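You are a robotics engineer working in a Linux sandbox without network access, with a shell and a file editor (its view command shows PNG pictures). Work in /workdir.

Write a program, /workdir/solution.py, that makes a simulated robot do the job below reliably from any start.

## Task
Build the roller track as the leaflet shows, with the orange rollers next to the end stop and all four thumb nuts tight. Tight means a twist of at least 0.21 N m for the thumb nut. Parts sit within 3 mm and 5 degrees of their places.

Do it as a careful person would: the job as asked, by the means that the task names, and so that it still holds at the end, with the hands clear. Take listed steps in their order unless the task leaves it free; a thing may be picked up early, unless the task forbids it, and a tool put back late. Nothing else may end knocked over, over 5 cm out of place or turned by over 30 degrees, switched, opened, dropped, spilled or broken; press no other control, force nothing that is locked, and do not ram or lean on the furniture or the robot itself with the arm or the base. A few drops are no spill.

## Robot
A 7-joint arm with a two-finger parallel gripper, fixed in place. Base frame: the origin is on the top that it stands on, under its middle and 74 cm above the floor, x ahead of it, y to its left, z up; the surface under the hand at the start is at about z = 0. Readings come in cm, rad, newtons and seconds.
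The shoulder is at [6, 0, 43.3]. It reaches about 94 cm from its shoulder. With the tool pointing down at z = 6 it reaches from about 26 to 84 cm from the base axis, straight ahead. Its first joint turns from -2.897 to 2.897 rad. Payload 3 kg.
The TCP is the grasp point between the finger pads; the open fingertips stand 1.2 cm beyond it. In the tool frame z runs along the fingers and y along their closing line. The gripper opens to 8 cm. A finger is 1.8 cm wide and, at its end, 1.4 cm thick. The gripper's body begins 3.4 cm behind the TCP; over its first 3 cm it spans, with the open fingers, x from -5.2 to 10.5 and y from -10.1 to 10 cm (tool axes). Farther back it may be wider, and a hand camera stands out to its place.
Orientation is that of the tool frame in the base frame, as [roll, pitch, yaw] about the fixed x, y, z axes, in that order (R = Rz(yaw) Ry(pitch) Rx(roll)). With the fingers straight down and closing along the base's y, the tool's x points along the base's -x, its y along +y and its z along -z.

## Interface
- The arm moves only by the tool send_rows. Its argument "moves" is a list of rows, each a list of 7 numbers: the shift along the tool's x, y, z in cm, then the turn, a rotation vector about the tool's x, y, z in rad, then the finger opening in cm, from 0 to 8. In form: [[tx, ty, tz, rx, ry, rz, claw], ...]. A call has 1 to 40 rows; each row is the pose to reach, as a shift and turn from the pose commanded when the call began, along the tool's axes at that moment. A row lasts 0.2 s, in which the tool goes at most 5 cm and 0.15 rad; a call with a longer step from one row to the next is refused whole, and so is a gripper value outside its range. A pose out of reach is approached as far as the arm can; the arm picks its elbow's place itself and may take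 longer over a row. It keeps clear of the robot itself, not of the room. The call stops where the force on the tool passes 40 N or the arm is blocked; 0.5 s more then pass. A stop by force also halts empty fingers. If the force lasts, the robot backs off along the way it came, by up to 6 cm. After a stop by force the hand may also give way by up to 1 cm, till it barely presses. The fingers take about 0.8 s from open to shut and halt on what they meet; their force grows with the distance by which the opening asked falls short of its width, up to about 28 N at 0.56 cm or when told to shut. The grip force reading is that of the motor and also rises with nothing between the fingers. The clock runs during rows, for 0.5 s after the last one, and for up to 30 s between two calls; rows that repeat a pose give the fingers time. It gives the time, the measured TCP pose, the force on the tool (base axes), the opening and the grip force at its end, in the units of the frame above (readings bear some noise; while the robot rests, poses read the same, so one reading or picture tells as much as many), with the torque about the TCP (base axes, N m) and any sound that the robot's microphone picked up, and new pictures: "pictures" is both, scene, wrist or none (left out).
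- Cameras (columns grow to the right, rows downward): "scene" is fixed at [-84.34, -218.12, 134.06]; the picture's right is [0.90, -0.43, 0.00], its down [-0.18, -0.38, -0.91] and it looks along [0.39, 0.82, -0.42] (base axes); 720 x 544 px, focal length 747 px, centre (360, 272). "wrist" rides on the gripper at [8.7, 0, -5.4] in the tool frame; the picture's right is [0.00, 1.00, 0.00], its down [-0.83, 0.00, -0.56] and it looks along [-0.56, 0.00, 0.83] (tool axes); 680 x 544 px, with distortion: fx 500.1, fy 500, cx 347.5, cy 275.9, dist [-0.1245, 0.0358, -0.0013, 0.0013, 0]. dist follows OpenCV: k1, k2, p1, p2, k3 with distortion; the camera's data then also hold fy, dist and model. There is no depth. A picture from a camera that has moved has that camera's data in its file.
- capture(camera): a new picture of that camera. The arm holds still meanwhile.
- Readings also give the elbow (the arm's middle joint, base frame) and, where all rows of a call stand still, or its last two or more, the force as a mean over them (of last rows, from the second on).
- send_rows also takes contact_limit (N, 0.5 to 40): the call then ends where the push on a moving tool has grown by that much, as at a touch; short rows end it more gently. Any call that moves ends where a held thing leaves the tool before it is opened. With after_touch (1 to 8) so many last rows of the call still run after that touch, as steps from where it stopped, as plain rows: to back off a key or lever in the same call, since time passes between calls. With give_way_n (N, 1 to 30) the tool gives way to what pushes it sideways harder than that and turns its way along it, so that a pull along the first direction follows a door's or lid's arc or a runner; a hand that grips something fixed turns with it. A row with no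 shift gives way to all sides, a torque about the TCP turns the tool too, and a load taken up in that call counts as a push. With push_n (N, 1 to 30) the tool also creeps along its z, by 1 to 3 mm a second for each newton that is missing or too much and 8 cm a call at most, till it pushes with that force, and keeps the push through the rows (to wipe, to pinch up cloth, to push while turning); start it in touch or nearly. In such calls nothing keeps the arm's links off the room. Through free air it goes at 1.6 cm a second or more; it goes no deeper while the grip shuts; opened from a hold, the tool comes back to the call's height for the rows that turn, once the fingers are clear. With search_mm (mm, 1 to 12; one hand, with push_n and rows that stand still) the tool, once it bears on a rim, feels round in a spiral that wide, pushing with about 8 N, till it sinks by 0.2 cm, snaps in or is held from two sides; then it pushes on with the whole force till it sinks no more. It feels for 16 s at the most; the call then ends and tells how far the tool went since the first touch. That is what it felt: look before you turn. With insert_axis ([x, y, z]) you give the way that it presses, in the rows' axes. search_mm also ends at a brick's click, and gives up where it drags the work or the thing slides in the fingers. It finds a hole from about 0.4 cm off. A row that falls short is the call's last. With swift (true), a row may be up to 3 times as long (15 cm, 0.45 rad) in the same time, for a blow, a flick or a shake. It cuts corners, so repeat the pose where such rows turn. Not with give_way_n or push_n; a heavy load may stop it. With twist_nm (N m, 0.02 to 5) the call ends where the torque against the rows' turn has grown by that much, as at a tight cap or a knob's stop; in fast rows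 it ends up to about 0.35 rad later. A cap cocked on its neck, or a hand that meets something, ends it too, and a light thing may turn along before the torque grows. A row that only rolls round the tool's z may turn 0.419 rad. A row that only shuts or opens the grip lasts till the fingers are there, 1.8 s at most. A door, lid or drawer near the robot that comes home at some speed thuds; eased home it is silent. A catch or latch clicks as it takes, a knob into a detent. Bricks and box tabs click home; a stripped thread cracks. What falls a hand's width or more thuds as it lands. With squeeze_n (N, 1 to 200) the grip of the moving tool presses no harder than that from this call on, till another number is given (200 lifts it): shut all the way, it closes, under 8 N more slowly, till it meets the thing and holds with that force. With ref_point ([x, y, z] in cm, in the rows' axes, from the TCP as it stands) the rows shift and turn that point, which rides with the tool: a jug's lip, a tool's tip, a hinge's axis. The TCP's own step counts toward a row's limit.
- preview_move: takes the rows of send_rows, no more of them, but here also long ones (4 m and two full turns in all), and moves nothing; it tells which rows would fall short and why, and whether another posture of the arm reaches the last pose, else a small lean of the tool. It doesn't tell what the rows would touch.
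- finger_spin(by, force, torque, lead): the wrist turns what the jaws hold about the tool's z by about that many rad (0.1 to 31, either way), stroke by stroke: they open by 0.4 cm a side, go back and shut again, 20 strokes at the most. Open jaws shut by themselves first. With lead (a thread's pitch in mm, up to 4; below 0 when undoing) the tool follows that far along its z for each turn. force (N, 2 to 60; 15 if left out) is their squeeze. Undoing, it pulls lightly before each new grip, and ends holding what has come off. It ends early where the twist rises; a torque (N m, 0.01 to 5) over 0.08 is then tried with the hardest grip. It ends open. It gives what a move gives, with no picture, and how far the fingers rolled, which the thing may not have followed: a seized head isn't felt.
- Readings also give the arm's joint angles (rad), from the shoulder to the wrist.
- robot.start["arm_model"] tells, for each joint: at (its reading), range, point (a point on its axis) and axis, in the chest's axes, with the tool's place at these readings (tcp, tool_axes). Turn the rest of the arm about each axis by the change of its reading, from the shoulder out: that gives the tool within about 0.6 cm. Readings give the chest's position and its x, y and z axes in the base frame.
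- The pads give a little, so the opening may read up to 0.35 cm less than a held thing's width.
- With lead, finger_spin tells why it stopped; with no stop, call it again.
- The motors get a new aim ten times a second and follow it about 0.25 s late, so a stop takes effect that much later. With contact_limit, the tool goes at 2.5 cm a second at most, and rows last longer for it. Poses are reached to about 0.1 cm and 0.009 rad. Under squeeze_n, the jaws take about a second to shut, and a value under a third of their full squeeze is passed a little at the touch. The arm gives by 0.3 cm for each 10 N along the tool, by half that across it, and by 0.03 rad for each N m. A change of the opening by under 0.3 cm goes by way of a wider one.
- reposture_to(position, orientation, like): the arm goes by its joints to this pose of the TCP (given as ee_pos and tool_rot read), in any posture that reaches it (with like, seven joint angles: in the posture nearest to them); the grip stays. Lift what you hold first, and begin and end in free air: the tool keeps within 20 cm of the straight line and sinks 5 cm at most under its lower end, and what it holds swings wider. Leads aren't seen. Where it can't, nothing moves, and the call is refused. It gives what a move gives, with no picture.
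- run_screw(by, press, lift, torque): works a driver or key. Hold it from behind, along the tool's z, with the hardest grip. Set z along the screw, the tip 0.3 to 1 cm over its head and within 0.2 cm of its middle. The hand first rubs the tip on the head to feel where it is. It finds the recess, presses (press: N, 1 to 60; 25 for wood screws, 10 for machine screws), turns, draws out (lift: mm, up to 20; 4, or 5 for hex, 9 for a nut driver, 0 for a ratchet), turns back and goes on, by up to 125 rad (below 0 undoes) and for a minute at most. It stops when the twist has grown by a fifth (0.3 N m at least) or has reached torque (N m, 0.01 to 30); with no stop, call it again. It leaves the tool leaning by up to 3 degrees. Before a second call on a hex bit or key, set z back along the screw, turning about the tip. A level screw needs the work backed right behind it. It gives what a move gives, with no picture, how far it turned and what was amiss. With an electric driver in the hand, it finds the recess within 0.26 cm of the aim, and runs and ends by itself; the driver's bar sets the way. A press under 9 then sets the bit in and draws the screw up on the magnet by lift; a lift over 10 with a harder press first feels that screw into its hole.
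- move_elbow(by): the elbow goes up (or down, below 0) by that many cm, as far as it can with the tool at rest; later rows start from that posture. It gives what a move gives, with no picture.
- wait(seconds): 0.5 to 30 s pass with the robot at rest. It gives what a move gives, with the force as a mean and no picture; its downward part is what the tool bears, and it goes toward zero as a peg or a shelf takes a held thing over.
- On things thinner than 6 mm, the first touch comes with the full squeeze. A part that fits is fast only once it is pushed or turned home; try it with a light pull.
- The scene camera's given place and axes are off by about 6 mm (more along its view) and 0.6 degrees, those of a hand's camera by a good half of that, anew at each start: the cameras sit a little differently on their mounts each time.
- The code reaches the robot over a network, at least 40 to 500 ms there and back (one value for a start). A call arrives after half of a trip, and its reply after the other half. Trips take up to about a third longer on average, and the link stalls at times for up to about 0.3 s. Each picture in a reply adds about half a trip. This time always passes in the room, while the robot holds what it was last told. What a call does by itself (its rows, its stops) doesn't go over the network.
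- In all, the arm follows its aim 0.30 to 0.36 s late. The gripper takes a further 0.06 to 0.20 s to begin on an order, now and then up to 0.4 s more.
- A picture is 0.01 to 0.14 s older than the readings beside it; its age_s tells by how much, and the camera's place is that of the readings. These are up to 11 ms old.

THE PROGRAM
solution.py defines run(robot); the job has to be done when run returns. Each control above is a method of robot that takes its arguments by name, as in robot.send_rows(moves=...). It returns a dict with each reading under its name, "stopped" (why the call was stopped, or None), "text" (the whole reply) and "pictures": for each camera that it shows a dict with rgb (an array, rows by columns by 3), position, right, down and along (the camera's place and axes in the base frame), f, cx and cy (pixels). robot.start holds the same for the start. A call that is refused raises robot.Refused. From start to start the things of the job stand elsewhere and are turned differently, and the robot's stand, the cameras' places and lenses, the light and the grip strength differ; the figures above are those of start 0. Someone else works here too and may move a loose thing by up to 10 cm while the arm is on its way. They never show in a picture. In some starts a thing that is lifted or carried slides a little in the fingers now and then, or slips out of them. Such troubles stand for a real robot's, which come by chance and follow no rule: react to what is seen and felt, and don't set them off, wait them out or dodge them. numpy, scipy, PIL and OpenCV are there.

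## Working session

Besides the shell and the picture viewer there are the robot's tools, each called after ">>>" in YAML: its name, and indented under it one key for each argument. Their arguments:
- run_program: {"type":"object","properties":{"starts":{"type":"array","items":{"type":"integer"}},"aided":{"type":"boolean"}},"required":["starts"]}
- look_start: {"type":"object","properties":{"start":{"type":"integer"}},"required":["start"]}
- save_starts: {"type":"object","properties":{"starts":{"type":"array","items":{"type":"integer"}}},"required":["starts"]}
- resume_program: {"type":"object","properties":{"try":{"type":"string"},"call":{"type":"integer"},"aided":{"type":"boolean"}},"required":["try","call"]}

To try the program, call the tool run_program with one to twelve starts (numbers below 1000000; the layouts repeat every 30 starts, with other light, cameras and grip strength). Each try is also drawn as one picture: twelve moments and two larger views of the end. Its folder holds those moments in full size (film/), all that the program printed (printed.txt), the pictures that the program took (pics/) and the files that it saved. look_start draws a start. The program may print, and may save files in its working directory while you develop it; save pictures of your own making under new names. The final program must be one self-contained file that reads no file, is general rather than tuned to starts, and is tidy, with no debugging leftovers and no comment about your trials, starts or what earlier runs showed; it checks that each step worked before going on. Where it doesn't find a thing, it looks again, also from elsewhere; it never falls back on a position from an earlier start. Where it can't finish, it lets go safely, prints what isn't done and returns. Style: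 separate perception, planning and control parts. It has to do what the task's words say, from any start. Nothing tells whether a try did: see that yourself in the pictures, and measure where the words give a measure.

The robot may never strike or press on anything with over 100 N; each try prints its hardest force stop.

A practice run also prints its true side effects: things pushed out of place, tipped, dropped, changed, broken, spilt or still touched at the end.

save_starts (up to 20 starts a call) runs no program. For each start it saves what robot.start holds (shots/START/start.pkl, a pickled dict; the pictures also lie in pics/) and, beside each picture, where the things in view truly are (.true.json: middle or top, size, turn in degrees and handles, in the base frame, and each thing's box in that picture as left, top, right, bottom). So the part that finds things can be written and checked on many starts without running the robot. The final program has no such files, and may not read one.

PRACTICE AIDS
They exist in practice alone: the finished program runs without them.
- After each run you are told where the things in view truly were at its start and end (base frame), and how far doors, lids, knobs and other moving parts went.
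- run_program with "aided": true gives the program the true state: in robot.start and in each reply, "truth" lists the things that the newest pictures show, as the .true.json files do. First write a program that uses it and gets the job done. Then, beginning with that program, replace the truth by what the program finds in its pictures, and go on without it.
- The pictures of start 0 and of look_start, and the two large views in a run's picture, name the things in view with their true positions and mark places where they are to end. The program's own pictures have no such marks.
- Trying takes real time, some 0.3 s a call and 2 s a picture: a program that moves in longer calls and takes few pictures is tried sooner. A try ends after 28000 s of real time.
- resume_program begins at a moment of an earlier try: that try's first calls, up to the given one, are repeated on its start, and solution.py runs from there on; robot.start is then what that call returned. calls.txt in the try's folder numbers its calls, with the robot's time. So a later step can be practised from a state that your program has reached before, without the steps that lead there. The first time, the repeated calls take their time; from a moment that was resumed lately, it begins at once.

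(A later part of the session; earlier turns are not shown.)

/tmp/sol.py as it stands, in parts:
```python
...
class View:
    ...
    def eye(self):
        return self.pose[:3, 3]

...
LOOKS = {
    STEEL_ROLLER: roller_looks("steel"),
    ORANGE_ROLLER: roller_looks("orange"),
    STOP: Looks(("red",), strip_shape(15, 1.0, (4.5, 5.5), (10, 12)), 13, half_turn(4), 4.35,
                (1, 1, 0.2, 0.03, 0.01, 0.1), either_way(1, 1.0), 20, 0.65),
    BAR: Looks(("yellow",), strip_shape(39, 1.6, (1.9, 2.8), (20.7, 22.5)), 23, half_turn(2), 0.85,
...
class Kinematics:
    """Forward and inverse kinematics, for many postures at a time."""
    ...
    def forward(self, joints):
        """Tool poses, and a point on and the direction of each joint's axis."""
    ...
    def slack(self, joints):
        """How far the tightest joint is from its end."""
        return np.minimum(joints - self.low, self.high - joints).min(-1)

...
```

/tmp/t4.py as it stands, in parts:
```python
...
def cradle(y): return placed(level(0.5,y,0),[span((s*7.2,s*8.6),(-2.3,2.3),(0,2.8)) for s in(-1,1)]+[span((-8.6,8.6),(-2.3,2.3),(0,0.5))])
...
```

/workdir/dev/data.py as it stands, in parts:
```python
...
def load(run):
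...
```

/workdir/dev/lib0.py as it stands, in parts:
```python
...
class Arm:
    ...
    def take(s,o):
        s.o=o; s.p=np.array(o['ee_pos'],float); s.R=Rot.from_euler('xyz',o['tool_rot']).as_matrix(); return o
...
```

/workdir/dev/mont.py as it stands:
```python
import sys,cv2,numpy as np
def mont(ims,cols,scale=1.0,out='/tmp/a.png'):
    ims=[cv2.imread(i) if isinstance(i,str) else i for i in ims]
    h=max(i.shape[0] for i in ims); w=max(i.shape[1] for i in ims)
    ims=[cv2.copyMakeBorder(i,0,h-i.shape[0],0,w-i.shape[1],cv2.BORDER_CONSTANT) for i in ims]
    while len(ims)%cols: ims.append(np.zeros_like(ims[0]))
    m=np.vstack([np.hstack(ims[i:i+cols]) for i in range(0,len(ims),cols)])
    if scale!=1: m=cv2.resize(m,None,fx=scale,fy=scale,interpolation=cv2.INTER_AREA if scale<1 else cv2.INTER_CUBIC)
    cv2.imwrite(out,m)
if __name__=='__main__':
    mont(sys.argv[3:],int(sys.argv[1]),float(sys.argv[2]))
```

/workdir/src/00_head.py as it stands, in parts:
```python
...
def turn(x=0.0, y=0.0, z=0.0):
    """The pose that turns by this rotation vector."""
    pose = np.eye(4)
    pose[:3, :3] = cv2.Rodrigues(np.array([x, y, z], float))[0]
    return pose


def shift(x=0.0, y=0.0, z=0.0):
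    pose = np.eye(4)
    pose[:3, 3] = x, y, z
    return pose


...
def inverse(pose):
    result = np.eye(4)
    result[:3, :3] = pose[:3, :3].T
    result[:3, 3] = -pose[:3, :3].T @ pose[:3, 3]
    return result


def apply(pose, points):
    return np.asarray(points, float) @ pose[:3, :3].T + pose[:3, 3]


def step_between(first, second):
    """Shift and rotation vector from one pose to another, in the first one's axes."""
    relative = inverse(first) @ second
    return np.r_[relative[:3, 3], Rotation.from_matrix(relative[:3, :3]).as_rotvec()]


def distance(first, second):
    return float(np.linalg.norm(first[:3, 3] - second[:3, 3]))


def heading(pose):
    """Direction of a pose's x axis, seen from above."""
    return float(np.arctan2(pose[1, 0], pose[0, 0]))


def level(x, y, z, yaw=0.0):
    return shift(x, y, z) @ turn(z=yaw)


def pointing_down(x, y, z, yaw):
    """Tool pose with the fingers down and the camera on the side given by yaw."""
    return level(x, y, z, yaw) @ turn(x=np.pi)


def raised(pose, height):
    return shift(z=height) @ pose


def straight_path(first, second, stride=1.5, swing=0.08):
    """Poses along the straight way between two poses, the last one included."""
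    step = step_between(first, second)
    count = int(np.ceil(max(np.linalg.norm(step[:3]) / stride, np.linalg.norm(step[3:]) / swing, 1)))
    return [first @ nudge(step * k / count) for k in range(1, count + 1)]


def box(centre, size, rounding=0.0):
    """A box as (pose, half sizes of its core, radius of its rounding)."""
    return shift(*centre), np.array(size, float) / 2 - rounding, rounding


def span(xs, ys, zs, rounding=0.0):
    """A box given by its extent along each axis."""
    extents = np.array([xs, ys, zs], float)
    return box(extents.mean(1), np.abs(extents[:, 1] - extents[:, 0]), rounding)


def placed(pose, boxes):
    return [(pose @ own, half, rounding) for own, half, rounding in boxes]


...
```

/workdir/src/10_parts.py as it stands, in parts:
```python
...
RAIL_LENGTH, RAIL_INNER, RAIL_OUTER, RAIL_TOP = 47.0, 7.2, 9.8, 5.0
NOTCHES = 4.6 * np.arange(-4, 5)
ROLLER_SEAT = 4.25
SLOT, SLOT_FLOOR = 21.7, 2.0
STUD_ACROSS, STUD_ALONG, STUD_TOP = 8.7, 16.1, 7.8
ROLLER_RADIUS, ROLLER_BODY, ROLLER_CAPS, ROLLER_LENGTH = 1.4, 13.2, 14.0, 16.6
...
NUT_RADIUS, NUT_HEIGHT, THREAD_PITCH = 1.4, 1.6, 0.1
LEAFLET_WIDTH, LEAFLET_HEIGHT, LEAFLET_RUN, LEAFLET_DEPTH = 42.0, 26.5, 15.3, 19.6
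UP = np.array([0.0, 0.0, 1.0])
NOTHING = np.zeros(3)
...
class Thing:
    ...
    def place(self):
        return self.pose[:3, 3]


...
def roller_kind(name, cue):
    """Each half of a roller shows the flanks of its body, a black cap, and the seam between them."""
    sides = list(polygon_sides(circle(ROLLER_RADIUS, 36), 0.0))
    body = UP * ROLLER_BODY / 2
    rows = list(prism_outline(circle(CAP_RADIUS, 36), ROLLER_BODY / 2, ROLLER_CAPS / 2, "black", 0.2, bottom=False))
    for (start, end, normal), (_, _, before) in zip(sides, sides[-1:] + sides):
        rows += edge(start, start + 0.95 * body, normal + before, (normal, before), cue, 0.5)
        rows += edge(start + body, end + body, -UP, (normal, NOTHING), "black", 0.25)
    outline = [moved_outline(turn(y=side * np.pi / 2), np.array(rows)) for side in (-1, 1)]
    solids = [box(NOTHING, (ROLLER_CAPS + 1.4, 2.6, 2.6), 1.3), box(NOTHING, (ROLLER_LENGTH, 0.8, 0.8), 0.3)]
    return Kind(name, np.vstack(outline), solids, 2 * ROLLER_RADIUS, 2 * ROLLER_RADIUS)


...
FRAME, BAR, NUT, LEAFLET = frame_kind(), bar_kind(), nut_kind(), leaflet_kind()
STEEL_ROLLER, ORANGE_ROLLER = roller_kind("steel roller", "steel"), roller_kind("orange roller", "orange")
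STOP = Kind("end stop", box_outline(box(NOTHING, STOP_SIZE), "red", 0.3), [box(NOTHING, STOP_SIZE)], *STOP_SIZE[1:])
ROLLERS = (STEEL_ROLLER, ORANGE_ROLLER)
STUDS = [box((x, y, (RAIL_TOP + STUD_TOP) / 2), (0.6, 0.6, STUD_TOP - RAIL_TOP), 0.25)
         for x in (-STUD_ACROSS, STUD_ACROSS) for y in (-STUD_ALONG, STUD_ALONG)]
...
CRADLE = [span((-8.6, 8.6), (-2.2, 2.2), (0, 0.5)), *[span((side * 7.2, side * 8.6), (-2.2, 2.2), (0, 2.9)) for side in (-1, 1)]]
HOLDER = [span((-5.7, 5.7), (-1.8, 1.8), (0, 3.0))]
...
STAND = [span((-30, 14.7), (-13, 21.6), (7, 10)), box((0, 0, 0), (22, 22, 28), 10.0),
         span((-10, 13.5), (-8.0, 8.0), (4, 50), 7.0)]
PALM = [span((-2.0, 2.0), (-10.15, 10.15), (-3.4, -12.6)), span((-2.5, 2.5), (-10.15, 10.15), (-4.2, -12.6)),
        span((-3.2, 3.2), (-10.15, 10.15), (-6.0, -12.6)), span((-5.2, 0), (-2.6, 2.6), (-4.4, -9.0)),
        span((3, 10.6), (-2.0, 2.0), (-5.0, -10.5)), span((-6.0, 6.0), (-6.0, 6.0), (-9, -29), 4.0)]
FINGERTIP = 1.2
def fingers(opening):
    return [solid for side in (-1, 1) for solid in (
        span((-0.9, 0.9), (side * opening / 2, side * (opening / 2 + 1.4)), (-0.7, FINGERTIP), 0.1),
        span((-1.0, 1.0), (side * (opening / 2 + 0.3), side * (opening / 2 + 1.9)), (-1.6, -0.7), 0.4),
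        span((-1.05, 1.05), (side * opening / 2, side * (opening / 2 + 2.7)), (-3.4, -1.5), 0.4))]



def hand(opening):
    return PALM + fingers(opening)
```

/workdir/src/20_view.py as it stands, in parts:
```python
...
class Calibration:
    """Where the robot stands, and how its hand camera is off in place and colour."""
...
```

```bash
cd /workdir; cat > src/28_bench.py <<'E'
@dataclass(frozen=True, eq=False)
class Seat:
    """A place for a part: where it ends, and from what height above that it is guided."""
    name: str
    kind: Kind
    pose: np.ndarray
    entry: float
    built_in: bool = True


def seats_in_order(stop_end):
    """The seats in the leaflet's order; stop_end is the end of the frame with the slot."""
    kinds = [STEEL_ROLLER] * 7 + [ORANGE_ROLLER] * 2
    rails = (("far", STUD_ACROSS), ("near", -STUD_ACROSS))
    bar_top = RAIL_TOP + BAR.height
    return [
        *[Seat(f"{kind.name} in notch {number}", kind, level(0, stop_end * along, ROLLER_SEAT), 2.1)
          for number, (kind, along) in enumerate(zip(kinds, NOTCHES), 1)],
        Seat("end stop in its slot", STOP, level(0, stop_end * SLOT, SLOT_FLOOR + STOP.height / 2), RAIL_TOP - SLOT_FLOOR),
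        *[Seat(f"guide bar on the {rail} rail", BAR, level(x, 0, RAIL_TOP + BAR.height / 2, np.pi / 2), STUD_TOP - RAIL_TOP)
          for rail, x in rails],
        *[Seat(f"thumb nut on the {side} {rail} stud", NUT, level(x, y, bar_top + NUT_HEIGHT / 2), STUD_TOP - bar_top)
          for rail, x in rails for side, y in (("left", STUD_ALONG), ("right", -STUD_ALONG))]]


@dataclass
class Bench:
    """What is known to stand where."""
    calibration: Calibration
    surveyed: bool = False
    ends: tuple = (-90.0, 90.0)
    leaflet: Thing = None
    fixtures: list = field(default_factory=list)
    loose: list = field(default_factory=list)
    built: dict = field(default_factory=dict)

    def of_kind(self, kind):
        return [thing for thing in self.loose if thing.kind is kind]

    def parts(self, without=None):
        things = [*self.loose, *self.built.values(), self.leaflet]
        return [solid for thing in things if thing not in (None, without) for solid in thing.solids]

    def blockers(self, without=None):
        """What may hide a part from the camera."""
        return placed(self.calibration.base, STAND[:1]) + FRAME.solids[:2] + self.parts(without)

    def obstacles(self, without=None):
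        """What the arm must keep clear of. Before the survey, that is all the room above the table."""
        walls = [span((-90, 90), (end, 3 * end), (0, 120)) for end in self.ends]
        if not self.surveyed:
            return placed(self.calibration.base, STAND) + walls + [span((-150, 150), (-150, 150), (0, LEAFLET_HEIGHT))]
        table = [span((-150, 150), (-150, 150), (-10, -0.05)), span((33, 90), (-150, 150), (0, 120))]
        return (placed(self.calibration.base, STAND) + walls + table + FRAME.solids + STUDS
                + self.fixtures + self.parts(without))


E
cat > src/35_route.py <<'E'
# =============================================================================
# Planning: ways that keep clear of things
# =============================================================================

TIGHT, ROOMY, WIDE = 0.08, 0.7, 2.2  # clearances: beside a part, on a straight way, on a swing of the joints


def stacked(solids):
    return tuple(np.array(column) for column in zip(*solids))


def extents(poses, halves, roundings):
    """Half sizes of upright boxes round the given ones."""
    return np.einsum("...ab,...b->...a", np.abs(poses[..., :3, :3]), halves) + roundings[..., None]


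def separation(first, second):
    """A lower bound on the distances between pairs of boxes; below zero where they overlap."""
    (first_poses, first_halves, first_roundings), (second_poses, second_halves, second_roundings) = first, second
    turns = first_poses[:, :3, :3].transpose(0, 2, 1) @ second_poses[:, :3, :3]
    centres = np.einsum("nba,nb->na", first_poses[:, :3, :3], second_poses[:, :3, 3] - first_poses[:, :3, 3])
    there = centres
    for _ in range(4):
        here = np.clip(there, -first_halves, first_halves)
        local = np.clip(np.einsum("nba,nb->na", turns, here - centres), -second_halves, second_halves)
        there = centres + np.einsum("nab,nb->na", turns, local)
    own, other = np.broadcast_to(np.eye(3), turns.shape), turns.transpose(0, 2, 1)
    axes = np.concatenate([own, other, np.cross(own[:, :, None], other[:, None]).reshape(-1, 9, 3),
                           (there - here)[:, None]], 1)
    lengths = np.linalg.norm(axes, axis=2)
    gaps = (np.abs(np.einsum("nka,na->nk", axes, centres)) - np.einsum("nka,na->nk", np.abs(axes), first_halves)
            - np.einsum("nka,na->nk", np.abs(axes @ turns), second_halves))
    return np.where(lengths > 1e-6, gaps / (lengths + 1e-12), -np.inf).max(1) - first_roundings - second_roundings


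class Space:
    """A set of obstacles."""
    HORIZON = 3.0

    def __init__(self, solids):
        self.boxes = stacked(solids)
        self.extents = extents(*self.boxes)

    def room(self, poses, solids):
        """For each pose, the clearance of solids that ride on it."""
        own, halves, roundings = stacked(solids)
        moved = np.array(poses)[:, None] @ own
        apart = (np.abs(moved[:, :, None, :3, 3] - self.boxes[0][:, :3, 3])
                 - extents(moved, halves, roundings)[:, :, None] - self.extents)
        pose, solid, obstacle = np.nonzero(apart.max(-1) < self.HORIZON)
        result = np.full(len(moved), self.HORIZON)
        np.minimum.at(result, pose, separation((moved[pose, solid], halves[solid], roundings[solid]),
                                               [column[obstacle] for column in self.boxes]))
        return result


def along(start, corners, stride=1.0):
    """Poses along the straight lines from a pose through some corners."""
    return [pose for first, second in zip([start, *corners], corners) for pose in straight_path(first, second, stride)]


@dataclass
class Leg:
    """A straight move to a pose or, with a posture, a swing of the joints."""
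    pose: np.ndarray
    posture: np.ndarray = None


@dataclass
class Route:
    legs: list
    joints: np.ndarray


class Router:
    """Plans moves of the tool, with the solids that ride on it, among obstacles."""

    def __init__(self, kinematics, space, solids):
        self.kinematics, self.space, self.solids = kinematics, space, solids

    def clear(self, start, corners, margin):
        return self.space.room(along(start, corners), self.solids).min() >= margin

    def arm_clear(self, postures):
        """Whether the forearm and the wrist, taken as a row of balls, keep clear."""
        points = self.kinematics.forward(postures[::2])[1]
        balls = [shift(*(share * elbow + (1 - share) * wrist))
                 for elbow, wrist in points[:, [3, 5]] for share in (0.0, 0.25, 0.5)]
        return self.space.room(balls, [box(NOTHING, (14, 14, 14), 7.0)]).min() > 0

    def follow(self, joints, start, corners):
        """The posture after straight moves through some corners, or None if the arm cannot make them."""
        if not corners:
            return joints
        postures = self.kinematics.follow(joints, along(start, corners, 2.5))
        return postures[-1] if postures is not None and self.arm_clear(postures) else None

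    def route(self, joints, start, goal, then=()):
        """A route to the goal that leaves the arm able to go on through the corners in then, or None."""
        postures = self.kinematics.postures(goal, joints)
        postures = [posture for posture in postures if self.follow(posture, goal, then) is not None]
        if not postures or self.space.room([goal], self.solids)[0] < TIGHT:
            return None
        for corners in itertools.islice(self._straight_ways(start, goal), 5):
            end = self.follow(joints, start, corners)
            if end is not None and self.follow(end, goal, then) is not None:
                return Route([Leg(corner) for corner in corners], end)
        return self._swing(joints, start, postures, goal)

    def _straight_ways(self, start, goal):
        """Lists of corners: up, across, and down again; each way is taken as low as it can be."""
        if self.clear(start, [goal], ROOMY if distance(start, goal) > 2 else TIGHT):
            yield [goal]
        step = step_between(start, goal)
        angle = np.linalg.norm(step[3:])
        rotations = [step[3:] / 2] + ([step[3:] / 2 * (1 - 2 * np.pi / angle)] if angle > 1.2 else [])
        middle = (start[:3, 3] + goal[:3, 3]) / 2
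        for via_x, rotation in itertools.product((middle[0], 0.0), rotations):
            for height in max(start[2, 3], goal[2, 3]) + np.array([0, 1, 2, 3.5, 5, 7, 10, 14, 20, 28]):
                first, last = (raised(pose, height - pose[2, 3]) for pose in (start, goal))
                via = start @ turn(*rotation)
                via[:3, 3] = via_x, middle[1], height
                across = [last] if via_x == middle[0] and np.linalg.norm(rotation) < 1.4 else [via, last]
                if not (self.clear(start, [first], TIGHT) and self.clear(last, [goal], TIGHT)):
                    break
                if self.clear(first, across, ROOMY):
                    yield [first, *across, goal]
                    break

    def _ways_out(self, joints, pose):
        """Short ways from a pose into free air: their length, their corners and the posture after them."""
        ways = []
        for rise, share in itertools.product((0, 3, 6, 10, 15, 22), (0.0, 0.4, 0.8)):
            first = raised(pose, min(rise, 3))
            last = shift(-share * pose[0, 3], -0.3 * share * pose[1, 3], rise) @ pose
            corners = [first, last] if share else [last]
            if self.space.room([last], self.solids)[0] > WIDE and self.clear(pose, corners, TIGHT):
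                ways.append((distance(pose, last), corners, self.follow(joints, pose, corners)))
        return [way for way in ways if way[2] is not None]

    def _swing(self, joints, start, postures, goal):
        """A route that changes the arm's posture in free air."""
        leaving = self._ways_out(joints, start)
        for posture in postures:
            pairs = itertools.product(leaving, self._ways_out(posture, goal))
            for (_, out, first), (_, back, last) in sorted(pairs, key=lambda pair: pair[0][0] + pair[1][0]):
                swing = np.linspace(first, last, 30)
                tools = self.kinematics.forward(swing)[0]
                if self.space.room(tools, self.solids).min() > WIDE - 0.4 and self.arm_clear(swing):
                    return Route([*map(Leg, out), Leg(back[-1], last), *map(Leg, [*back[:-1], goal])], posture)
        return None


E
cat > src/40_plan.py <<'E'
# =============================================================================
# Planning: views, grips and pushes
# =============================================================================

CAMERA_PITCH = 0.598
LEAFLET_BACK, LEAFLET_TRAVEL = 13.7, 4.3
FIRST_TURN = 2.5


def viewpoints(target, range_, mount, base, yaws=(np.pi, 0.0, np.pi / 2, -np.pi / 2)):
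    """Tool poses that put a target in the middle of the picture, the steepest views first."""
    outward = np.subtract(target, base[:3, 3]) * [1, 1, 0]
    axis = np.cross(outward / np.linalg.norm(outward), UP)
    for slant, yaw in itertools.product((0.0, 0.25, 0.5, -0.25), yaws):
        pose = turn(*(slant * axis)) @ pointing_down(0, 0, 0, yaw) @ turn(y=CAMERA_PITCH)
        camera = pose @ mount
        yield shift(*(target - range_ * camera[:3, 2] - camera[:3, 3])) @ pose


@dataclass
class Grip:
    """The tool's pose on a part, the opening on the way there, and how little it is liked."""
    pose: np.ndarray
    opening: float
    cost: float


def grip_on(thing, offset, height, yaw, pitch=0.0, roll=0.0):
    return thing.pose @ pointing_down(offset, 0, height, yaw) @ turn(y=pitch) @ turn(x=roll)


def roller_grips(roller):
    height = max(0.1, 1.6 - roller.place[2])
    return [Grip(grip_on(roller, offset, height + 2 * abs(roll) * (height > 0.1), yaw, roll=roll), opening,
                 0.2 * abs(offset) + 3 * abs(roll) + 0.1 * (opening < 4))
            for offset in (0, -0.6, 0.6) for yaw in (np.pi, 0) for roll in (0, -0.12, 0.12, -0.25, 0.25, -0.4, 0.4)
            for opening in (4.6, 3.1) if offset * np.cos(yaw) >= 0]


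def stop_grips(stop):
    return [Grip(grip_on(stop, 1.5 * np.cos(yaw), 2.0, yaw), 2.6, 0.0) for yaw in (np.pi, 0)]


def bar_grips(bar):
    """The grip is off the middle, with the nearer hole in the camera's sight."""
    return [Grip(grip_on(bar, offset * np.cos(yaw), height, yaw, roll=roll), opening,
                 0.1 * abs(offset - 11.5) + 0.7 * (height - 0.7) + 3 * abs(roll) + 0.2 * (4.2 - opening))
            for offset in (11.5, 10, 13) for height in (0.7, 1.0, 1.25) for yaw in (np.pi, 0)
            for roll in (0, -0.07, 0.07, -0.13, 0.13) for opening in (4.2, 3.0)]


def nut_grips(nut):
    """The pads take the nut between them, with the fingertips just above its lower face."""
    grips = []
    for yaw, pitch, height in itertools.product(np.radians(np.arange(0, 360, 15)),
                                                (0, -0.25, 0.25, -0.5, 0.5, -0.8, 0.8), (-0.5, -0.1)):
        tips = 0.5 * np.cos(pitch) + 0.9 * abs(np.sin(pitch))
        pose = grip_on(nut, 0, height + tips, yaw, pitch) @ shift(z=0.5 - FINGERTIP)
        grips += [Grip(pose, opening, 3 * abs(pitch) + height + 0.2 * (5 - opening)) for opening in (5.0, 3.5)]
    return grips


GRIPS = {STEEL_ROLLER: roller_grips, ORANGE_ROLLER: roller_grips, STOP: stop_grips, BAR: bar_grips, NUT: nut_grips}


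def in_hand(tool, pose):
    """A part's pose in the tool's axes once the pads have centred it and squared it up."""
    held = inverse(tool) @ pose
    across = np.array([0.0, np.copysign(1.0, held[1, 1]), 0.0])
    up = held[:3, 2] * [1, 0, 1]
    up /= np.linalg.norm(up)
    held[:3, :3] = np.c_[np.cross(across, up), across, up]
    held[1, 3] = 0.0
    return held


def release_opening(kind):
    return kind.width + (0.45 if kind in ROLLERS else 0.9)


@dataclass
class Transfer:
    """How a part gets from where it lies to a seat."""
    thing: Thing
    grip: Grip
    hover: np.ndarray
    lift: list
    seat: Seat
    goal: np.ndarray


@dataclass
class Drag:
    """How a part is drawn over the table by the tips of the shut fingers."""
    thing: Thing
    hover: np.ndarray
    touch: np.ndarray
    end: np.ndarray


class Planner:
    """Plans from the arm's present posture, on the bench as it is known."""

    def __init__(self, kinematics, bench, joints, pose):
        self.kinematics, self.bench, self.joints, self.pose = kinematics, bench, joints, pose

    def router(self, solids, without=None):
        return Router(self.kinematics, Space(self.bench.obstacles(without)), solids)

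    def route(self, goal, solids, then=()):
        return self.router(solids).route(self.joints, self.pose, goal, then)

    def grips(self, thing, margin=TIGHT, standing_for=None):
        """The grips on a part that touch nothing else, the best first."""
        space, result = Space(self.bench.obstacles(standing_for or thing)), []
        grips = GRIPS[thing.kind](thing)
        for opening in {grip.opening for grip in grips}:
            chosen = [grip for grip in grips if grip.opening == opening]
            poses = [grip.pose for grip in chosen]
            fits = Space(thing.solids).room(poses, PALM) > TIGHT
            rooms = np.minimum(space.room(poses, PALM), space.room([raised(pose, 0.3) for pose in poses], fingers(opening)))
            fits &= space.room(poses, fingers(opening)) > TIGHT
            for grip, room in zip(itertools.compress(chosen, fits), rooms[fits]):
                if room > margin:
                    grip.cost += max(0.0, 0.6 - room) + 0.03 * np.linalg.norm(step_between(self.pose, grip.pose)[3:])
                    result.append(grip)
        return sorted(result, key=lambda grip: grip.cost)

    def goals(self, seat, held, without, margin=TIGHT):
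        """The poses of a held part on its seat that leave room for the hand and that the arm reaches."""
        space, solids = Space(self.bench.obstacles(without)), hand(release_opening(seat.kind))
        poses = [seat.pose @ turn(z=2 * np.pi * k / seat.kind.symmetry) for k in range(seat.kind.symmetry)]
        for pose in sorted(poses, key=lambda pose: np.linalg.norm(step_between(self.pose, pose @ inverse(held))[3:])):
            tool = pose @ inverse(held)
            if seat.built_in and tool[2, 2] > -0.98:
                return
            if (space.room([raised(tool, rise) for rise in (0.1, 1, 2, 3, 4)], solids).min() > margin
                    and self.kinematics.postures(tool, self.joints)):
                yield pose

    def carry(self, seat, goal, held, joints, start, without=None):
        """The route of a held part to just above its seat."""
        tool = goal @ inverse(held)
        above = raised(tool, seat.entry + 0.9)
        then = [tool, tool @ turn(z=FIRST_TURN)] if seat.kind is NUT and seat.built_in else [tool]
        solids = hand(seat.kind.width) + placed(held, seat.kind.solids)
        return self.router(solids, without).route(joints, start, above, then)

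    def transfer(self, things, seats):
        """The best way to bring one of the parts to one of the seats, or None."""
        options = sorted(((thing, grip) for thing in things for grip in self.grips(thing)), key=lambda pair: pair[1].cost)
        failures = 0
        for thing, grip in options:
            held = in_hand(grip.pose, thing.pose)
            targets = list(itertools.islice(((seat, goal) for seat in seats for goal in self.goals(seat, held, thing)), 6))
            if not targets or not self.kinematics.postures(grip.pose, self.joints):
                continue
            lift = self._lift(thing, grip, held)
            arrival = lift and self._approach(grip.pose, hand(grip.opening), lift, thing)
            for seat, goal in targets if arrival else []:
                if self.carry(seat, goal, held, arrival[1], lift[-1], thing):
                    return Transfer(thing, grip, arrival[0], lift, seat, goal)
            failures += bool(lift)
            if failures > 40:
                break
        return None

    def _lift(self, thing, grip, held):
        """Corners that take a part up and, where something is above it, out from under that."""
        router = self.router(hand(thing.kind.width) + placed(held, thing.kind.solids), thing)
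        free = raised(grip.pose, 3.2 if thing.kind is STOP else 1.2)
        outward = self.kinematics.base[:3, 0]
        for aside in [NOTHING, -4 * grip.pose[:3, 2], *(amount * outward for amount in (2, 4, 7))]:
            corners = [shift(*aside) @ free, shift(*(aside + 7 * UP)) @ free]
            if router.clear(free, corners, TIGHT):
                return [free, corners[0], raised(corners[0], 2.0)]
        return None

    def _approach(self, touch, solids, then, thing):
        """A pose to look from before the hand goes down, and the posture at the end of then; or None."""
        for rise in (8.0, 5.5):
            hover = touch @ shift(z=-rise)
            if self.router(solids, thing).clear(hover, [touch], TIGHT):
                router = self.router(solids)
                route = router.route(self.joints, self.pose, hover, [touch, *then])
                if route:
                    return hover, router.follow(route.joints, hover, [touch, *then])
        return None

    def _can_be_taken(self, thing, standing_for, seats):
        """Whether a part that lay like this would have a comfortable grip."""
        for grip in self.grips(thing, 0.35, standing_for)[:12]:
            held = in_hand(grip.pose, thing.pose)
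            if (any(True for seat in seats for _ in self.goals(seat, held, standing_for))
                    and all(self.kinematics.postures(grip.pose @ shift(z=-rise), self.joints) for rise in (0, 5.5))):
                return True
        return False

    def parking(self, nut):
        """Free places on the table, past the ends of the bars, where a nut is easy to take."""
        poses = [level(x, side * y, LOOKS[NUT].usual_height) for x in (-14, -17, -20) for side in (-1, 1) for y in range(26, 50, 3)]
        rooms = Space(self.bench.obstacles(nut)).room([raised(pose, 3.2) for pose in poses], [box(NOTHING, (2, 2, 0))])
        others = Space(self.bench.parts(nut) + self.bench.fixtures).room(poses, [box(NOTHING, (5, 5, 1), 0.5)])
        reaches = np.linalg.norm([pose[:2, 3] - apply(self.kinematics.base, self.kinematics.points[0])[:2] for pose in poses], axis=1)
        free = itertools.compress(poses, (rooms > 2.9) & (others > 1.5) & (reaches > 36) & (reaches < 68))
        return [Seat("parking place", NUT, pose, 0.3, built_in=False)
                for pose in sorted(free, key=lambda pose: distance(pose, nut.pose))[:4]]

    def drag(self, things, seats):
        """The shortest drag after which one of the parts can be taken, or None."""
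        steps = [np.array([x, y, 0.0]) for x in (0, -1, 1, -2, 2, -3, 3, 4.5, 6, 8) for y in range(-18, 19, 3) if x or y]
        for step, thing in itertools.product(sorted(steps, key=np.linalg.norm), things):
            moved = Thing(thing.kind, shift(*step) @ thing.pose)
            way = [raised(pose, 0.35) for pose in straight_path(thing.pose, moved.pose)]
            rooms = Space(self.bench.obstacles(thing)).room([raised(thing.pose, 0.35), *way], thing.kind.solids)
            if rooms.min() >= min(rooms[0] - 0.02, 0.3) and self._can_be_taken(moved, thing, seats):
                drag = self._press(thing, step)
                if drag:
                    return drag
        return None

    def _press(self, thing, step):
        """Where and how the fingertips can press on a part for the whole of a drag."""
        offsets = (0, -4, 4, -8, 8, -11, 11, -14, 14, -18, 18) if thing.kind is BAR else (0,)
        options = []
        for offset, yaw, pitch in itertools.product(offsets, np.arange(8) * np.pi / 4, (0, -0.3, 0.3, -0.55, 0.55)):
            edge_of_tips = shift(0.9 * np.sign(pitch), 0, -FINGERTIP)
            touch = grip_on(thing, offset, thing.kind.height / 2, yaw, pitch) @ edge_of_tips
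            options.append((0.05 * abs(offset) + 2 * abs(pitch), touch))
        poses = np.array([touch for _, touch in options])
        space = Space(self.bench.obstacles(thing))
        rooms = np.min([space.room(shift(*(share * step)) @ poses, hand(0.0)) for share in np.linspace(0, 1, 6)], 0)
        rooms = np.minimum(rooms, Space(thing.solids).room(poses, PALM))
        for _, touch in sorted(itertools.compress(options, rooms > 0.4), key=lambda option: option[0])[:30]:
            end = shift(*step) @ touch
            arrival = self._approach(touch, hand(0.0), [end, end @ shift(z=-4)], thing)
            if arrival:
                return Drag(thing, arrival[0], touch, end)
        return None

    def leaflet_push(self):
        """Tool poses before and after a push with both fingertips that leaves room for the hand on the far rail."""
        leaflet = self.bench.leaflet
        skew = abs(np.sin(heading(leaflet.pose)))
        if leaflet.place[0] - STUD_ALONG * skew > LEAFLET_BACK - 0.4:
            return None
        height = 7.2
        touch = (level(leaflet.place[0] + height * LEAFLET_RUN / LEAFLET_HEIGHT, leaflet.place[1], height)
                 @ pointing_down(0, 0, 0, np.pi) @ turn(y=-0.35) @ shift(0.9, 0, -FINGERTIP))
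        travel = np.clip(LEAFLET_BACK + 0.3 - leaflet.place[0], 0.5, LEAFLET_TRAVEL)
        return shift(x=-1.5) @ touch, shift(x=travel) @ touch

    def stroke(self, pose, solids, most):
        """How far the tool can roll from a pose, up to the given angle in its direction."""
        router, joints, angle = self.router(solids), self.joints, 0.0
        while abs(angle) < abs(most):
            here, angle = pose @ turn(z=angle), angle + np.copysign(0.3, most)
            there = pose @ turn(z=angle)
            joints = router.follow(joints, here, [there]) if router.clear(here, [there], TIGHT) else None
            if joints is None or self.kinematics.slack(joints) < min(0.15, self.kinematics.slack(self.joints) - 0.03):
                return angle - np.copysign(0.3, most)
        return angle


E
cat > dev/plantest.py <<'E'
import sys; sys.path.insert(0,'/workdir/dev')
from data import *
L=pickle.load(open('/workdir/dev/layouts.pkl','rb'))
st=pickle.load(open('/workdir/shots/0/start.pkl','rb'))
def world(k):
    B,yaw,yf,T=L[k]; cal=Calibration(base=B); K=Kinematics(st); K.base=B
    b=Bench(cal,True,(-60,60))
    for y,kd in zip([27.65,31.9,36.45,40.7,45.25,-28.75,-33.25,-37.55,-41.95],'sssossoss'):
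        b.loose.append(Thing(STEEL_ROLLER if kd=='s' else ORANGE_ROLLER,level(0.5,y,2.35))); b.fixtures+=placed(level(.5,y,0),CRADLE)
    b.loose.append(Thing(STOP,level(-14.5,-34.05,4.35,np.pi/2))); b.fixtures+=placed(level(-14.5,-34.05,0,np.pi/2),HOLDER)
    b.leaflet=Thing(LEAFLET,level(10.0,0,0))
    for t in T:
        if 'bar' in t['name']: b.loose.append(Thing(BAR,level(*t['p'][:2],.85,t['a'])))
        if 'nut' in t['name']: b.loose.append(Thing(NUT,level(*t['p'][:2],.75)))
    return K,b
def play(k,verbose=False):
    K,b=world(k); pose=pointing_down(0,0,25,np.pi); q=K.postures(pose,K.rest)[0]; out=[]; T0=time.time()
    S=dict(q=q,pose=pose)
    P=lambda:Planner(K,b,S['q'],S['pose'])
    def mv(r,tag):
        if r is None: out.append('!'+tag); return False
        if any(l.posture is not None for l in r.legs): out.append('~'+tag)
        S['q'],S['pose']=r.joints,r.legs[-1].pose; return True
    def line(corners):
        q=K.follow(S['q'],along(S['pose'],corners,2.5))
        if q is None: out.append('!line')
        else: S['q']=q[-1]
        S['pose']=corners[-1]
    def do(t):
        mv(P().route(t.hover,hand(t.grip.opening),[t.grip.pose,*t.lift]),'a'); line([t.grip.pose,*t.lift]); b.loose.remove(t.thing)
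        held=in_hand(t.grip.pose,t.thing.pose); mv(P().carry(t.seat,t.goal,held,S['q'],S['pose']),'C')
        tool=t.goal@inverse(held); line([tool,raised(tool,3)])
        if t.seat.built_in: b.built[t.seat]=Thing(t.seat.kind,t.seat.pose)
        else: b.loose.append(Thing(t.seat.kind,t.seat.pose))
        lean=np.arccos(-t.grip.pose[2,2])
        out.append(t.seat.kind.name[0]+('' if t.seat.built_in else 'P')+('(%.2f)'%lean if lean>.01 else ''))
    for n in [n for n in b.of_kind(NUT) if abs(n.place[0])<8 and abs(n.place[1])<25]:
        t=P().transfer([n],P().parking(n))
        if t: do(t)
        else: out.append('!park')
    for seat in seats_in_order(-1):
        if seat.kind is BAR and seat.pose[0,3]>0:
            pp=P().leaflet_push(); mv(P().route(pp[0],hand(8),[pp[1]]),'L'); b.leaflet.pose=level(14,0,0)
        for a in range(4):
            things=b.of_kind(seat.kind)
            if not things: break
            t=P().transfer(things,[seat])
            if t: do(t); break
            if seat.kind is NUT:
                t=next((t for t in (P().transfer([n],P().parking(n)) for n in things) if t),None)
                if t: do(t); continue
            d=P().drag(things,[seat]) if seat.kind in(BAR,NUT) else None
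            if not d: out.append('FAIL '+seat.name+str([x.place.round(1) for x in things])); b.loose.remove(things[0]); break
            mv(P().route(d.hover,hand(0),[d.touch,d.end]),'d'); line([d.touch,d.end,d.end@shift(z=-4)])
            s=d.end[:3,3]-d.touch[:3,3]; out.append('D(%.0f,%.0f|s%.0f p%.1f)'%(s[0],s[1],(inverse(d.thing.pose)@d.touch)[0,3],np.arccos(-d.touch[2,2]))); d.thing.pose=shift(*s)@d.thing.pose
    print(k,' '.join(out),'%.0fs'%(time.time()-T0),flush=True)
if __name__=='__main__':
    for k in map(int,sys.argv[1:]): play(k)
E
timeout 500 python dev/plantest.py 0 1 3 4
```

```text
0 s s s FAIL steel roller in notch 4[array([ 0.5, 27.6,  2.4]), array([ 0.5, 31.9,  2.4]), array([ 0.5, 36.4,  2.4]), array([  0.5, -37.6,   2.4])] s FAIL steel roller in notch 6[array([ 0.5, 36.4,  2.4]), array([  0.5, -37.6,   2.4])] FAIL steel roller in notch 7[array([  0.5, -37.6,   2.4])] o o e ~d D(-1,3|s-0 p0.0) ~a ~C g(0.07) D(0,9|s-18 p0.0) ~C g ~a ~C t 10s
1 s s s FAIL steel roller in notch 4[array([ 0.5, 27.6,  2.4]), array([ 0.5, 31.9,  2.4]), array([ 0.5, 36.4,  2.4]), array([  0.5, -37.6,   2.4])] s FAIL steel roller in notch 6[array([ 0.5, 36.4,  2.4]), array([  0.5, -37.6,   2.4])] FAIL steel roller in notch 7[array([  0.5, -37.6,   2.4])] o o ~a e ~L ~a ~C g D(-2,0|s-0 p0.0) ~a g ~a t t t ~C t 9s
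3 s s s FAIL steel roller in notch 4[array([ 0.5, 27.6,  2.4]), array([ 0.5, 31.9,  2.4]), array([ 0.5, 36.4,  2.4]), array([  0.5, -37.6,   2.4])] s FAIL steel roller in notch 6[array([ 0.5, 36.4,  2.4]), array([  0.5, -37.6,   2.4])] FAIL steel roller in notch 7[array([  0.5, -37.6,   2.4])] o o e ~a ~C g(0.07) ~d D(-2,0|s-0 p0.0) ~a g(0.07) ~a t t ~a ~C t FAIL thumb nut on the right near stud[array([-22.8,  21.8,   0.8])] 28s
4 tP s s s FAIL steel roller in notch 4[array([ 0.5, 27.6,  2.4]), array([ 0.5, 31.9,  2.4]), array([ 0.5, 36.4,  2.4]), array([  0.5, -37.6,   2.4])] s FAIL steel roller in notch 6[array([ 0.5, 36.4,  2.4]), array([  0.5, -37.6,   2.4])] FAIL steel roller in notch 7[array([  0.5, -37.6,   2.4])] o o e ~a ~C g D(-3,3|s4 p0.0) g ~C t t t ~C tP(0.50) t 9s
```

```bash
cd /workdir; python - <<'E'
p='src/10_parts.py'; s=open(p).read()
s=s.replace('''    solids = [box(NOTHING, (ROLLER_CAPS + 1.4, 2.6, 2.6), 1.3), box(NOTHING, (ROLLER_LENGTH, 0.8, 0.8), 0.3)]
''','''    # The solid is a little slim, as a finger may brush a roller in its cradle.
    solids = [box(NOTHING, (ROLLER_CAPS + 1.2, 2.4, 2 * ROLLER_RADIUS), 1.15), box(NOTHING, (ROLLER_LENGTH, 0.8, 0.8), 0.3)]
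''')
open(p,'w').write(s)
p='src/40_plan.py'; s=open(p).read()
old=s[s.index('def roller_grips'):s.index('def stop_grips')]
s=s.replace(old,'''def roller_grips(roller):
    """Beside a close neighbour the opening is narrow, and the hand a little aside."""
    return [Grip(grip_on(roller, 0, max(0.1, 1.6 + 2.5 * abs(roll) - roller.place[2]), yaw, roll=roll) @ shift(y=aside),
                 opening, 3 * abs(roll) + 0.1 * (opening < 4))
            for yaw in (np.pi, 0) for roll in (0, -0.12, 0.12, -0.25, 0.25, -0.4, 0.4)
            for opening, aside in ((4.6, 0), (3.1, 0), (3.1, -0.1), (3.1, 0.1))]


''')
open(p,'w').write(s)
E
cat > /tmp/t8.py <<'E'
import sys; sys.path.insert(0,'dev')
from plantest import *
K,b=world(3); b.loose=[n for n in b.of_kind(NUT) if n.place[1]<23]; n=b.loose[0]
for s in seats_in_order(-1)[:12]: b.built[s]=Thing(s.kind,s.pose)
pose=pointing_down(0,0,25,np.pi); q=K.postures(pose,K.rest)[0]; P=Planner(K,b,q,pose)
G=P.grips(n); print(len(G))
for g in G:
    if g.opening<4:
        qs=K.postures(g.pose,q); R=P.router(hand(g.opening),n)
        print(g.pose[:3,2],g.pose[:3,0],round(R.space.room([g.pose],hand(g.opening))[0],2),[(x.round(1),R.arm_clear(x[None])) for x in qs][:2])
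E
python /tmp/t8.py
```

```text
4
[-0.69 -0.19 -0.7 ] [-0.67 -0.18  0.72] 0.15 [(array([ 0.7,  0.7, -0. ,  2.7,  0.6,  0.6, -0.2]), np.True_), (array([0.3, 0.7, 0.2, 2.7, 0.1, 0.5, 0.1]), np.True_)]
[-0.69 -0.19 -0.7 ] [-0.67 -0.18  0.72] 0.4 [(array([ 0.7,  0.7, -0. ,  2.7,  0.6,  0.6, -0.2]), np.True_), (array([0.3, 0.7, 0.2, 2.7, 0.1, 0.5, 0.1]), np.True_)]
```

```bash
cd /workdir; cat >> /tmp/t8.py <<'E'
for g in G:
    held=in_hand(g.pose,n.pose); lift=P._lift(n,g,held); print('lift',lift and [l[:3,3] for l in lift])
    R=P.router(hand(g.opening),n); print([R.clear(g.pose@shift(z=-r),[g.pose],TIGHT) for r in(8,5.5)], lift and P._approach(g.pose,hand(g.opening),lift,n) is not None)
    print([(s.pose[:2,3],len(list(P.goals(s,held,n)))) for s in P.parking(n)])
    print([round(R.space.room([g.pose],[s])[0],2) for s in hand(g.opening)])
E
python /tmp/t8.py | tail -16
```

```text
lift [array([-22.31,  21.98,   2.93]), array([-22.31,  21.98,   2.93]), array([-22.31,  21.98,   4.93])]
[np.True_, np.True_] True
[(array([-14.,  41.]), 1), (array([-20.,  44.]), 6), (array([-17.,  44.]), 2), (array([-14.,  44.]), 2)]
[np.float64(1.47), np.float64(0.98), np.float64(0.29), np.float64(1.12), np.float64(1.05), np.float64(0.15), np.float64(0.34), np.float64(1.72), np.float64(2.24), np.float64(0.34), np.float64(1.72), np.float64(2.24)]
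lift [array([-22.31,  21.98,   3.33]), array([-22.31,  21.98,   3.33]), array([-22.31,  21.98,   5.33])]
[np.True_, np.True_] True
[(array([-14.,  41.]), 2), (array([-20.,  44.]), 6), (array([-17.,  44.]), 4), (array([-14.,  44.]), 3)]
[np.float64(1.72), np.float64(1.26), np.float64(0.57), np.float64(1.52), np.float64(1.33), np.float64(0.4), np.float64(0.74), np.float64(2.12), np.float64(2.64), np.float64(0.74), np.float64(2.12), np.float64(2.64)]
lift [array([-22.31,  21.98,   2.93]), array([-22.31,  21.98,   2.93]), array([-22.31,  21.98,   4.93])]
[np.True_, np.True_] True
[(array([-14.,  41.]), 1), (array([-20.,  44.]), 6), (array([-17.,  44.]), 2), (array([-14.,  44.]), 2)]
[np.float64(1.47), np.float64(0.98), np.float64(0.29), np.float64(1.12), np.float64(1.05), np.float64(0.15), np.float64(0.34), np.float64(1.72), np.float64(2.24), np.float64(0.34), np.float64(1.72), np.float64(2.24)]
lift [array([-22.31,  21.98,   3.33]), array([-22.31,  21.98,   3.33]), array([-22.31,  21.98,   5.33])]
[np.True_, np.True_] True
[(array([-14.,  41.]), 2), (array([-20.,  44.]), 6), (array([-17.,  44.]), 4), (array([-14.,  44.]), 3)]
[np.float64(1.72), np.float64(1.26), np.float64(0.57), np.float64(1.52), np.float64(1.33), np.float64(0.4), np.float64(0.74), np.float64(2.12), np.float64(2.64), np.float64(0.74), np.float64(2.12), np.float64(2.64)]
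```

```bash
cd /workdir; cat > /tmp/t8b.py <<'E'
exec(open('/tmp/t8.py').read().split('for g in G:')[0])
g=G[1]; held=in_hand(g.pose,n.pose); lift=P._lift(n,g,held); hov,qq=P._approach(g.pose,hand(g.opening),lift,n); print(qq)
for s in P.parking(n):
  for goal in list(P.goals(s,held,n))[:2]:
    tool=goal@inverse(held); above=raised(tool,1.2); R=P.router(hand(2.7)+placed(held,NUT.solids),n)
    print(s.pose[:2,3],tool[:3,2],bool(P.carry(s,goal,held,qq,lift[-1],n)),len(K.postures(above,qq)),[(w[0][2,3].round(1),R.follow(qq,lift[-1],w) is not None) for w in R._straight_ways(lift[-1],above)],len(R._ways_out(qq,lift[-1])))
print(P.transfer([n],P.parking(n)) is not None)
E
python /tmp/t8b.py
```

```text
4
[ 0.08  0.63  0.32  2.78 -0.13  0.56  0.3 ]
[-14.  41.] [ 0.    0.72 -0.7 ] True 1 [(np.float64(7.3), False), (np.float64(12.3), False), (np.float64(8.8), False), (np.float64(7.3), False)] 11
[-14.  41.] [ 0.62 -0.36 -0.7 ] True 2 [(np.float64(7.3), True), (np.float64(7.3), True), (np.float64(8.8), False)] 11
[-20.  44.] [-0.72  0.   -0.7 ] True 1 [(np.float64(3.3), True), (np.float64(5.3), True), (np.float64(8.8), True)] 11
[-20.  44.] [-0.62 -0.36 -0.7 ] True 1 [] 11
[-17.  44.] [-0.72  0.   -0.7 ] True 1 [(np.float64(3.3), True), (np.float64(5.3), True), (np.float64(8.8), True)] 11
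[-17.  44.] [-0.36  0.62 -0.7 ] True 3 [(np.float64(3.3), True), (np.float64(5.3), True), (np.float64(33.3), False), (np.float64(8.8), True), (np.float64(7.3), False)] 11
[-14.  44.] [ 0.    0.72 -0.7 ] True 1 [(np.float64(7.3), False), (np.float64(10.3), False), (np.float64(8.8), False), (np.float64(7.3), False)] 11
[-14.  44.] [ 0.62 -0.36 -0.7 ] True 2 [] 11
True
```

```bash
cd /workdir; export OMP_NUM_THREADS=1; (timeout 560 python dev/plantest.py $(seq 0 2 29) > /tmp/p0.txt 2>&1 &  timeout 560 python dev/plantest.py $(seq 1 2 29) > /tmp/p1.txt 2>&1; wait); sort -n /tmp/p0.txt /tmp/p1.txt | sed 's/s s s s s s s o o/R9/'
```

```text
0 s s s s(0.12) FAIL steel roller in notch 5[array([ 0.5, 27.6,  2.4]), array([ 0.5, 31.9,  2.4]), array([ 0.5, 36.4,  2.4])] s s(0.12) o o ~a e ~d D(-1,3|s-0 p0.0) ~a ~C g(0.13) D(0,9|s-18 p0.0) ~C g ~a ~C t 9s
1 s s s s(0.12) FAIL steel roller in notch 5[array([ 0.5, 27.6,  2.4]), array([ 0.5, 31.9,  2.4]), array([ 0.5, 36.4,  2.4])] s s(0.12) o o ~a e ~L ~a ~C g D(-2,0|s-0 p0.0) ~C g(0.13) ~a t t t ~C t 9s
2 s s s s(0.12) FAIL steel roller in notch 5[array([ 0.5, 27.6,  2.4]), array([ 0.5, 31.9,  2.4]), array([ 0.5, 36.4,  2.4])] s s(0.12) o o ~a e ~L g D(-3,0|s0 p0.0) ~C g(0.13) ~a t t t tP(0.25) ~C t 12s
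3 s s s s(0.12) FAIL steel roller in notch 5[array([ 0.5, 27.6,  2.4]), array([ 0.5, 31.9,  2.4]), array([ 0.5, 36.4,  2.4])] s s(0.12) o o e ~a ~C g(0.07) ~d D(-2,0|s-0 p0.0) ~a g(0.13) ~a t t ~a ~C t FAIL thumb nut on the right near stud[array([-22.8,  21.8,   0.8])] 29s
4 tP s s s s(0.12) FAIL steel roller in notch 5[array([ 0.5, 27.6,  2.4]), array([ 0.5, 31.9,  2.4]), array([ 0.5, 36.4,  2.4])] s s(0.12) o o e ~a ~C g D(-3,3|s4 p0.0) g ~C t t t ~C tP(0.50) t 9s
5 s s s s(0.12) FAIL steel roller in notch 5[array([ 0.5, 27.6,  2.4]), array([ 0.5, 31.9,  2.4]), array([ 0.5, 36.4,  2.4])] s s(0.12) o o ~a e ~a ~C g ~a g(0.13) ~C t !line t t t 9s
6 s s s s(0.12) FAIL steel roller in notch 5[array([ 0.5, 27.6,  2.4]), array([ 0.5, 31.9,  2.4]), array([ 0.5, 36.4,  2.4])] s s(0.12) o o e D(1,-6|s-14 p0.6) ~a ~C g(0.13) ~d D(-2,-9|s0 p0.0) ~C g(0.13) ~a t t tP(0.25) t 12s
7 tP s s s s(0.12) FAIL steel roller in notch 5[array([ 0.5, 27.6,  2.4]), array([ 0.5, 31.9,  2.4]), array([ 0.5, 36.4,  2.4])] s s(0.12) o o e ~a ~C g(0.07) ~d D(0,3|s0 p0.0) g(0.13) t t 7s
8 s s s s(0.12) FAIL steel roller in notch 5[array([ 0.5, 27.6,  2.4]), array([ 0.5, 31.9,  2.4]), array([ 0.5, 36.4,  2.4])] s s(0.12) o o ~a e ~d D(-3,0|s-0 p0.0) ~a ~C g(0.13) D(0,6|s-18 p0.0) g ~a ~C t t 9s
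9 tP(0.25) s s s s(0.12) FAIL steel roller in notch 5[array([ 0.5, 27.6,  2.4]), array([ 0.5, 31.9,  2.4]), array([ 0.5, 36.4,  2.4])] s s(0.12) o o e D(0,-9|s-14 p0.6) ~a ~C g FAIL guide bar on the near rail[array([-13.8,  -3.8,   0.8])] ~a ~C t t t t 11s
10 tP s s s s(0.12) FAIL steel roller in notch 5[array([ 0.5, 27.6,  2.4]), array([ 0.5, 31.9,  2.4]), array([ 0.5, 36.4,  2.4])] s s(0.12) o o e g ~a ~C g(0.07) t t t ~C tP(0.50) t 8s
11 s s s s(0.12) FAIL steel roller in notch 5[array([ 0.5, 27.6,  2.4]), array([ 0.5, 31.9,  2.4]), array([ 0.5, 36.4,  2.4])] s s(0.12) o o e ~d D(0,3|s14 p0.0) ~C g(0.07) ~d D(0,9|s0 p0.0) D(0,3|s0 p0.0) D(-1,0|s0 p0.0) ~C g(0.07) ~a ~C t 17s
12 s s s s(0.12) FAIL steel roller in notch 5[array([ 0.5, 27.6,  2.4]), array([ 0.5, 31.9,  2.4]), array([ 0.5, 36.4,  2.4])] s s(0.12) o o e g ~a g ~a ~C t ~C t t tP(0.50) t 11s
13 tP s s s s(0.12) FAIL steel roller in notch 5[array([ 0.5, 27.6,  2.4]), array([ 0.5, 31.9,  2.4]), array([ 0.5, 36.4,  2.4])] s s(0.12) o o ~a e ~a g ~d D(-2,9|s0 p0.0) g(0.07) ~C t t t t 9s
14 s s s s(0.12) FAIL steel roller in notch 5[array([ 0.5, 27.6,  2.4]), array([ 0.5, 31.9,  2.4]), array([ 0.5, 36.4,  2.4])] s s(0.12) o o ~a ~C e ~a g ~d D(-2,0|s0 p0.0) ~a ~C g(0.13) ~a t t t tP(0.25) t 11s
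15 s s s s(0.12) FAIL steel roller in notch 5[array([ 0.5, 27.6,  2.4]), array([ 0.5, 31.9,  2.4]), array([ 0.5, 36.4,  2.4])] s s(0.12) o o e D(0,9|s-18 p0.6) ~C g ~d D(0,15|s4 p0.0) g t t 10s
16 s s s s(0.12) FAIL steel roller in notch 5[array([ 0.5, 27.6,  2.4]), array([ 0.5, 31.9,  2.4]), array([ 0.5, 36.4,  2.4])] s s(0.12) o o ~a ~C e ~a ~C g ~d D(-2,0|s0 p0.0) ~C g(0.07) ~a ~C t t t tP(0.25) t 12s
17 s s s s(0.12) FAIL steel roller in notch 5[array([ 0.5, 27.6,  2.4]), array([ 0.5, 31.9,  2.4]), array([ 0.5, 36.4,  2.4])] s s(0.12) o o e ~d D(0,-3|s18 p0.0) ~C g(0.07) ~d D(0,-3|s0 p0.0) g(0.07) ~C t t t tP(0.25) t 11s
18 s s s s(0.12) FAIL steel roller in notch 5[array([ 0.5, 27.6,  2.4]), array([ 0.5, 31.9,  2.4]), array([ 0.5, 36.4,  2.4])] s s(0.12) o o ~a ~C e ~a ~C g(0.13) ~d D(-1,0|s0 p0.0) ~a ~C g t t t ~C t 13s
19 tP s s s s(0.12) FAIL steel roller in notch 5[array([ 0.5, 27.6,  2.4]), array([ 0.5, 31.9,  2.4]), array([ 0.5, 36.4,  2.4])] s s(0.12) o o ~a e ~a ~C g(0.07) D(-2,0|s-0 p0.0) ~C g(0.07) ~a ~C t !line t t t 9s
20 tP s s s s(0.12) FAIL steel roller in notch 5[array([ 0.5, 27.6,  2.4]), array([ 0.5, 31.9,  2.4]), array([ 0.5, 36.4,  2.4])] s s(0.12) o o e ~d D(-1,-6|s14 p0.0) ~C g(0.07) ~a g(0.07) t t t t 15s
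21 tP s s s s(0.12) FAIL steel roller in notch 5[array([ 0.5, 27.6,  2.4]), array([ 0.5, 31.9,  2.4]), array([ 0.5, 36.4,  2.4])] s s(0.12) o o e D(0,3|s-18 p0.0) ~C g ~d D(-2,18|s4 p0.0) g t t t 9s
22 s s s s(0.12) FAIL steel roller in notch 5[array([ 0.5, 27.6,  2.4]), array([ 0.5, 31.9,  2.4]), array([ 0.5, 36.4,  2.4])] s s(0.12) o o ~a ~C e ~a ~C g ~d D(-3,0|s0 p0.0) g(0.13) ~a ~C t t t 9s
23 s s s s(0.12) FAIL steel roller in notch 5[array([ 0.5, 27.6,  2.4]), array([ 0.5, 31.9,  2.4]), array([ 0.5, 36.4,  2.4])] s s(0.12) o o ~a e ~L ~a ~C g ~C g(0.13) ~a t t t tP(0.25) !line t 9s
24 tP(0.25) s s s s(0.12) FAIL steel roller in notch 5[array([ 0.5, 27.6,  2.4]), array([ 0.5, 31.9,  2.4]), array([ 0.5, 36.4,  2.4])] s s(0.12) o o ~a e ~L ~a ~C g D(-2,0|s-0 p0.0) ~C g(0.13) t t t 7s
25 s s s s(0.12) FAIL steel roller in notch 5[array([ 0.5, 27.6,  2.4]), array([ 0.5, 31.9,  2.4]), array([ 0.5, 36.4,  2.4])] s s(0.12) o o ~a e ~a g ~a ~C g(0.13) ~a ~C t 7s
26 tP s s s s(0.12) FAIL steel roller in notch 5[array([ 0.5, 27.6,  2.4]), array([ 0.5, 31.9,  2.4]), array([ 0.5, 36.4,  2.4])] s s(0.12) o o e ~a ~C g ~a !line g(0.07) ~a ~C t ~C t 6s
27 tP s s s s(0.12) FAIL steel roller in notch 5[array([ 0.5, 27.6,  2.4]), array([ 0.5, 31.9,  2.4]), array([ 0.5, 36.4,  2.4])] s s(0.12) o o ~a e ~a g D(-3,3|s0 p0.0) g ~a ~C t !line t t t 9s
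28 tP s s s s(0.12) FAIL steel roller in notch 5[array([ 0.5, 27.6,  2.4]), array([ 0.5, 31.9,  2.4]), array([ 0.5, 36.4,  2.4])] s s(0.12) o o e ~d D(0,-6|s18 p0.0) ~C g(0.07) D(0,6|s-18 p0.0) D(-1,0|s-11 p0.0) ~C g ~C t t 14s
29 tP s s s s(0.12) FAIL steel roller in notch 5[array([ 0.5, 27.6,  2.4]), array([ 0.5, 31.9,  2.4]), array([ 0.5, 36.4,  2.4])] s s(0.12) o o e D(0,6|s-18 p0.0) g D(-3,-6|s0 p0.0) ~a g(0.07) ~a t t 7s
```

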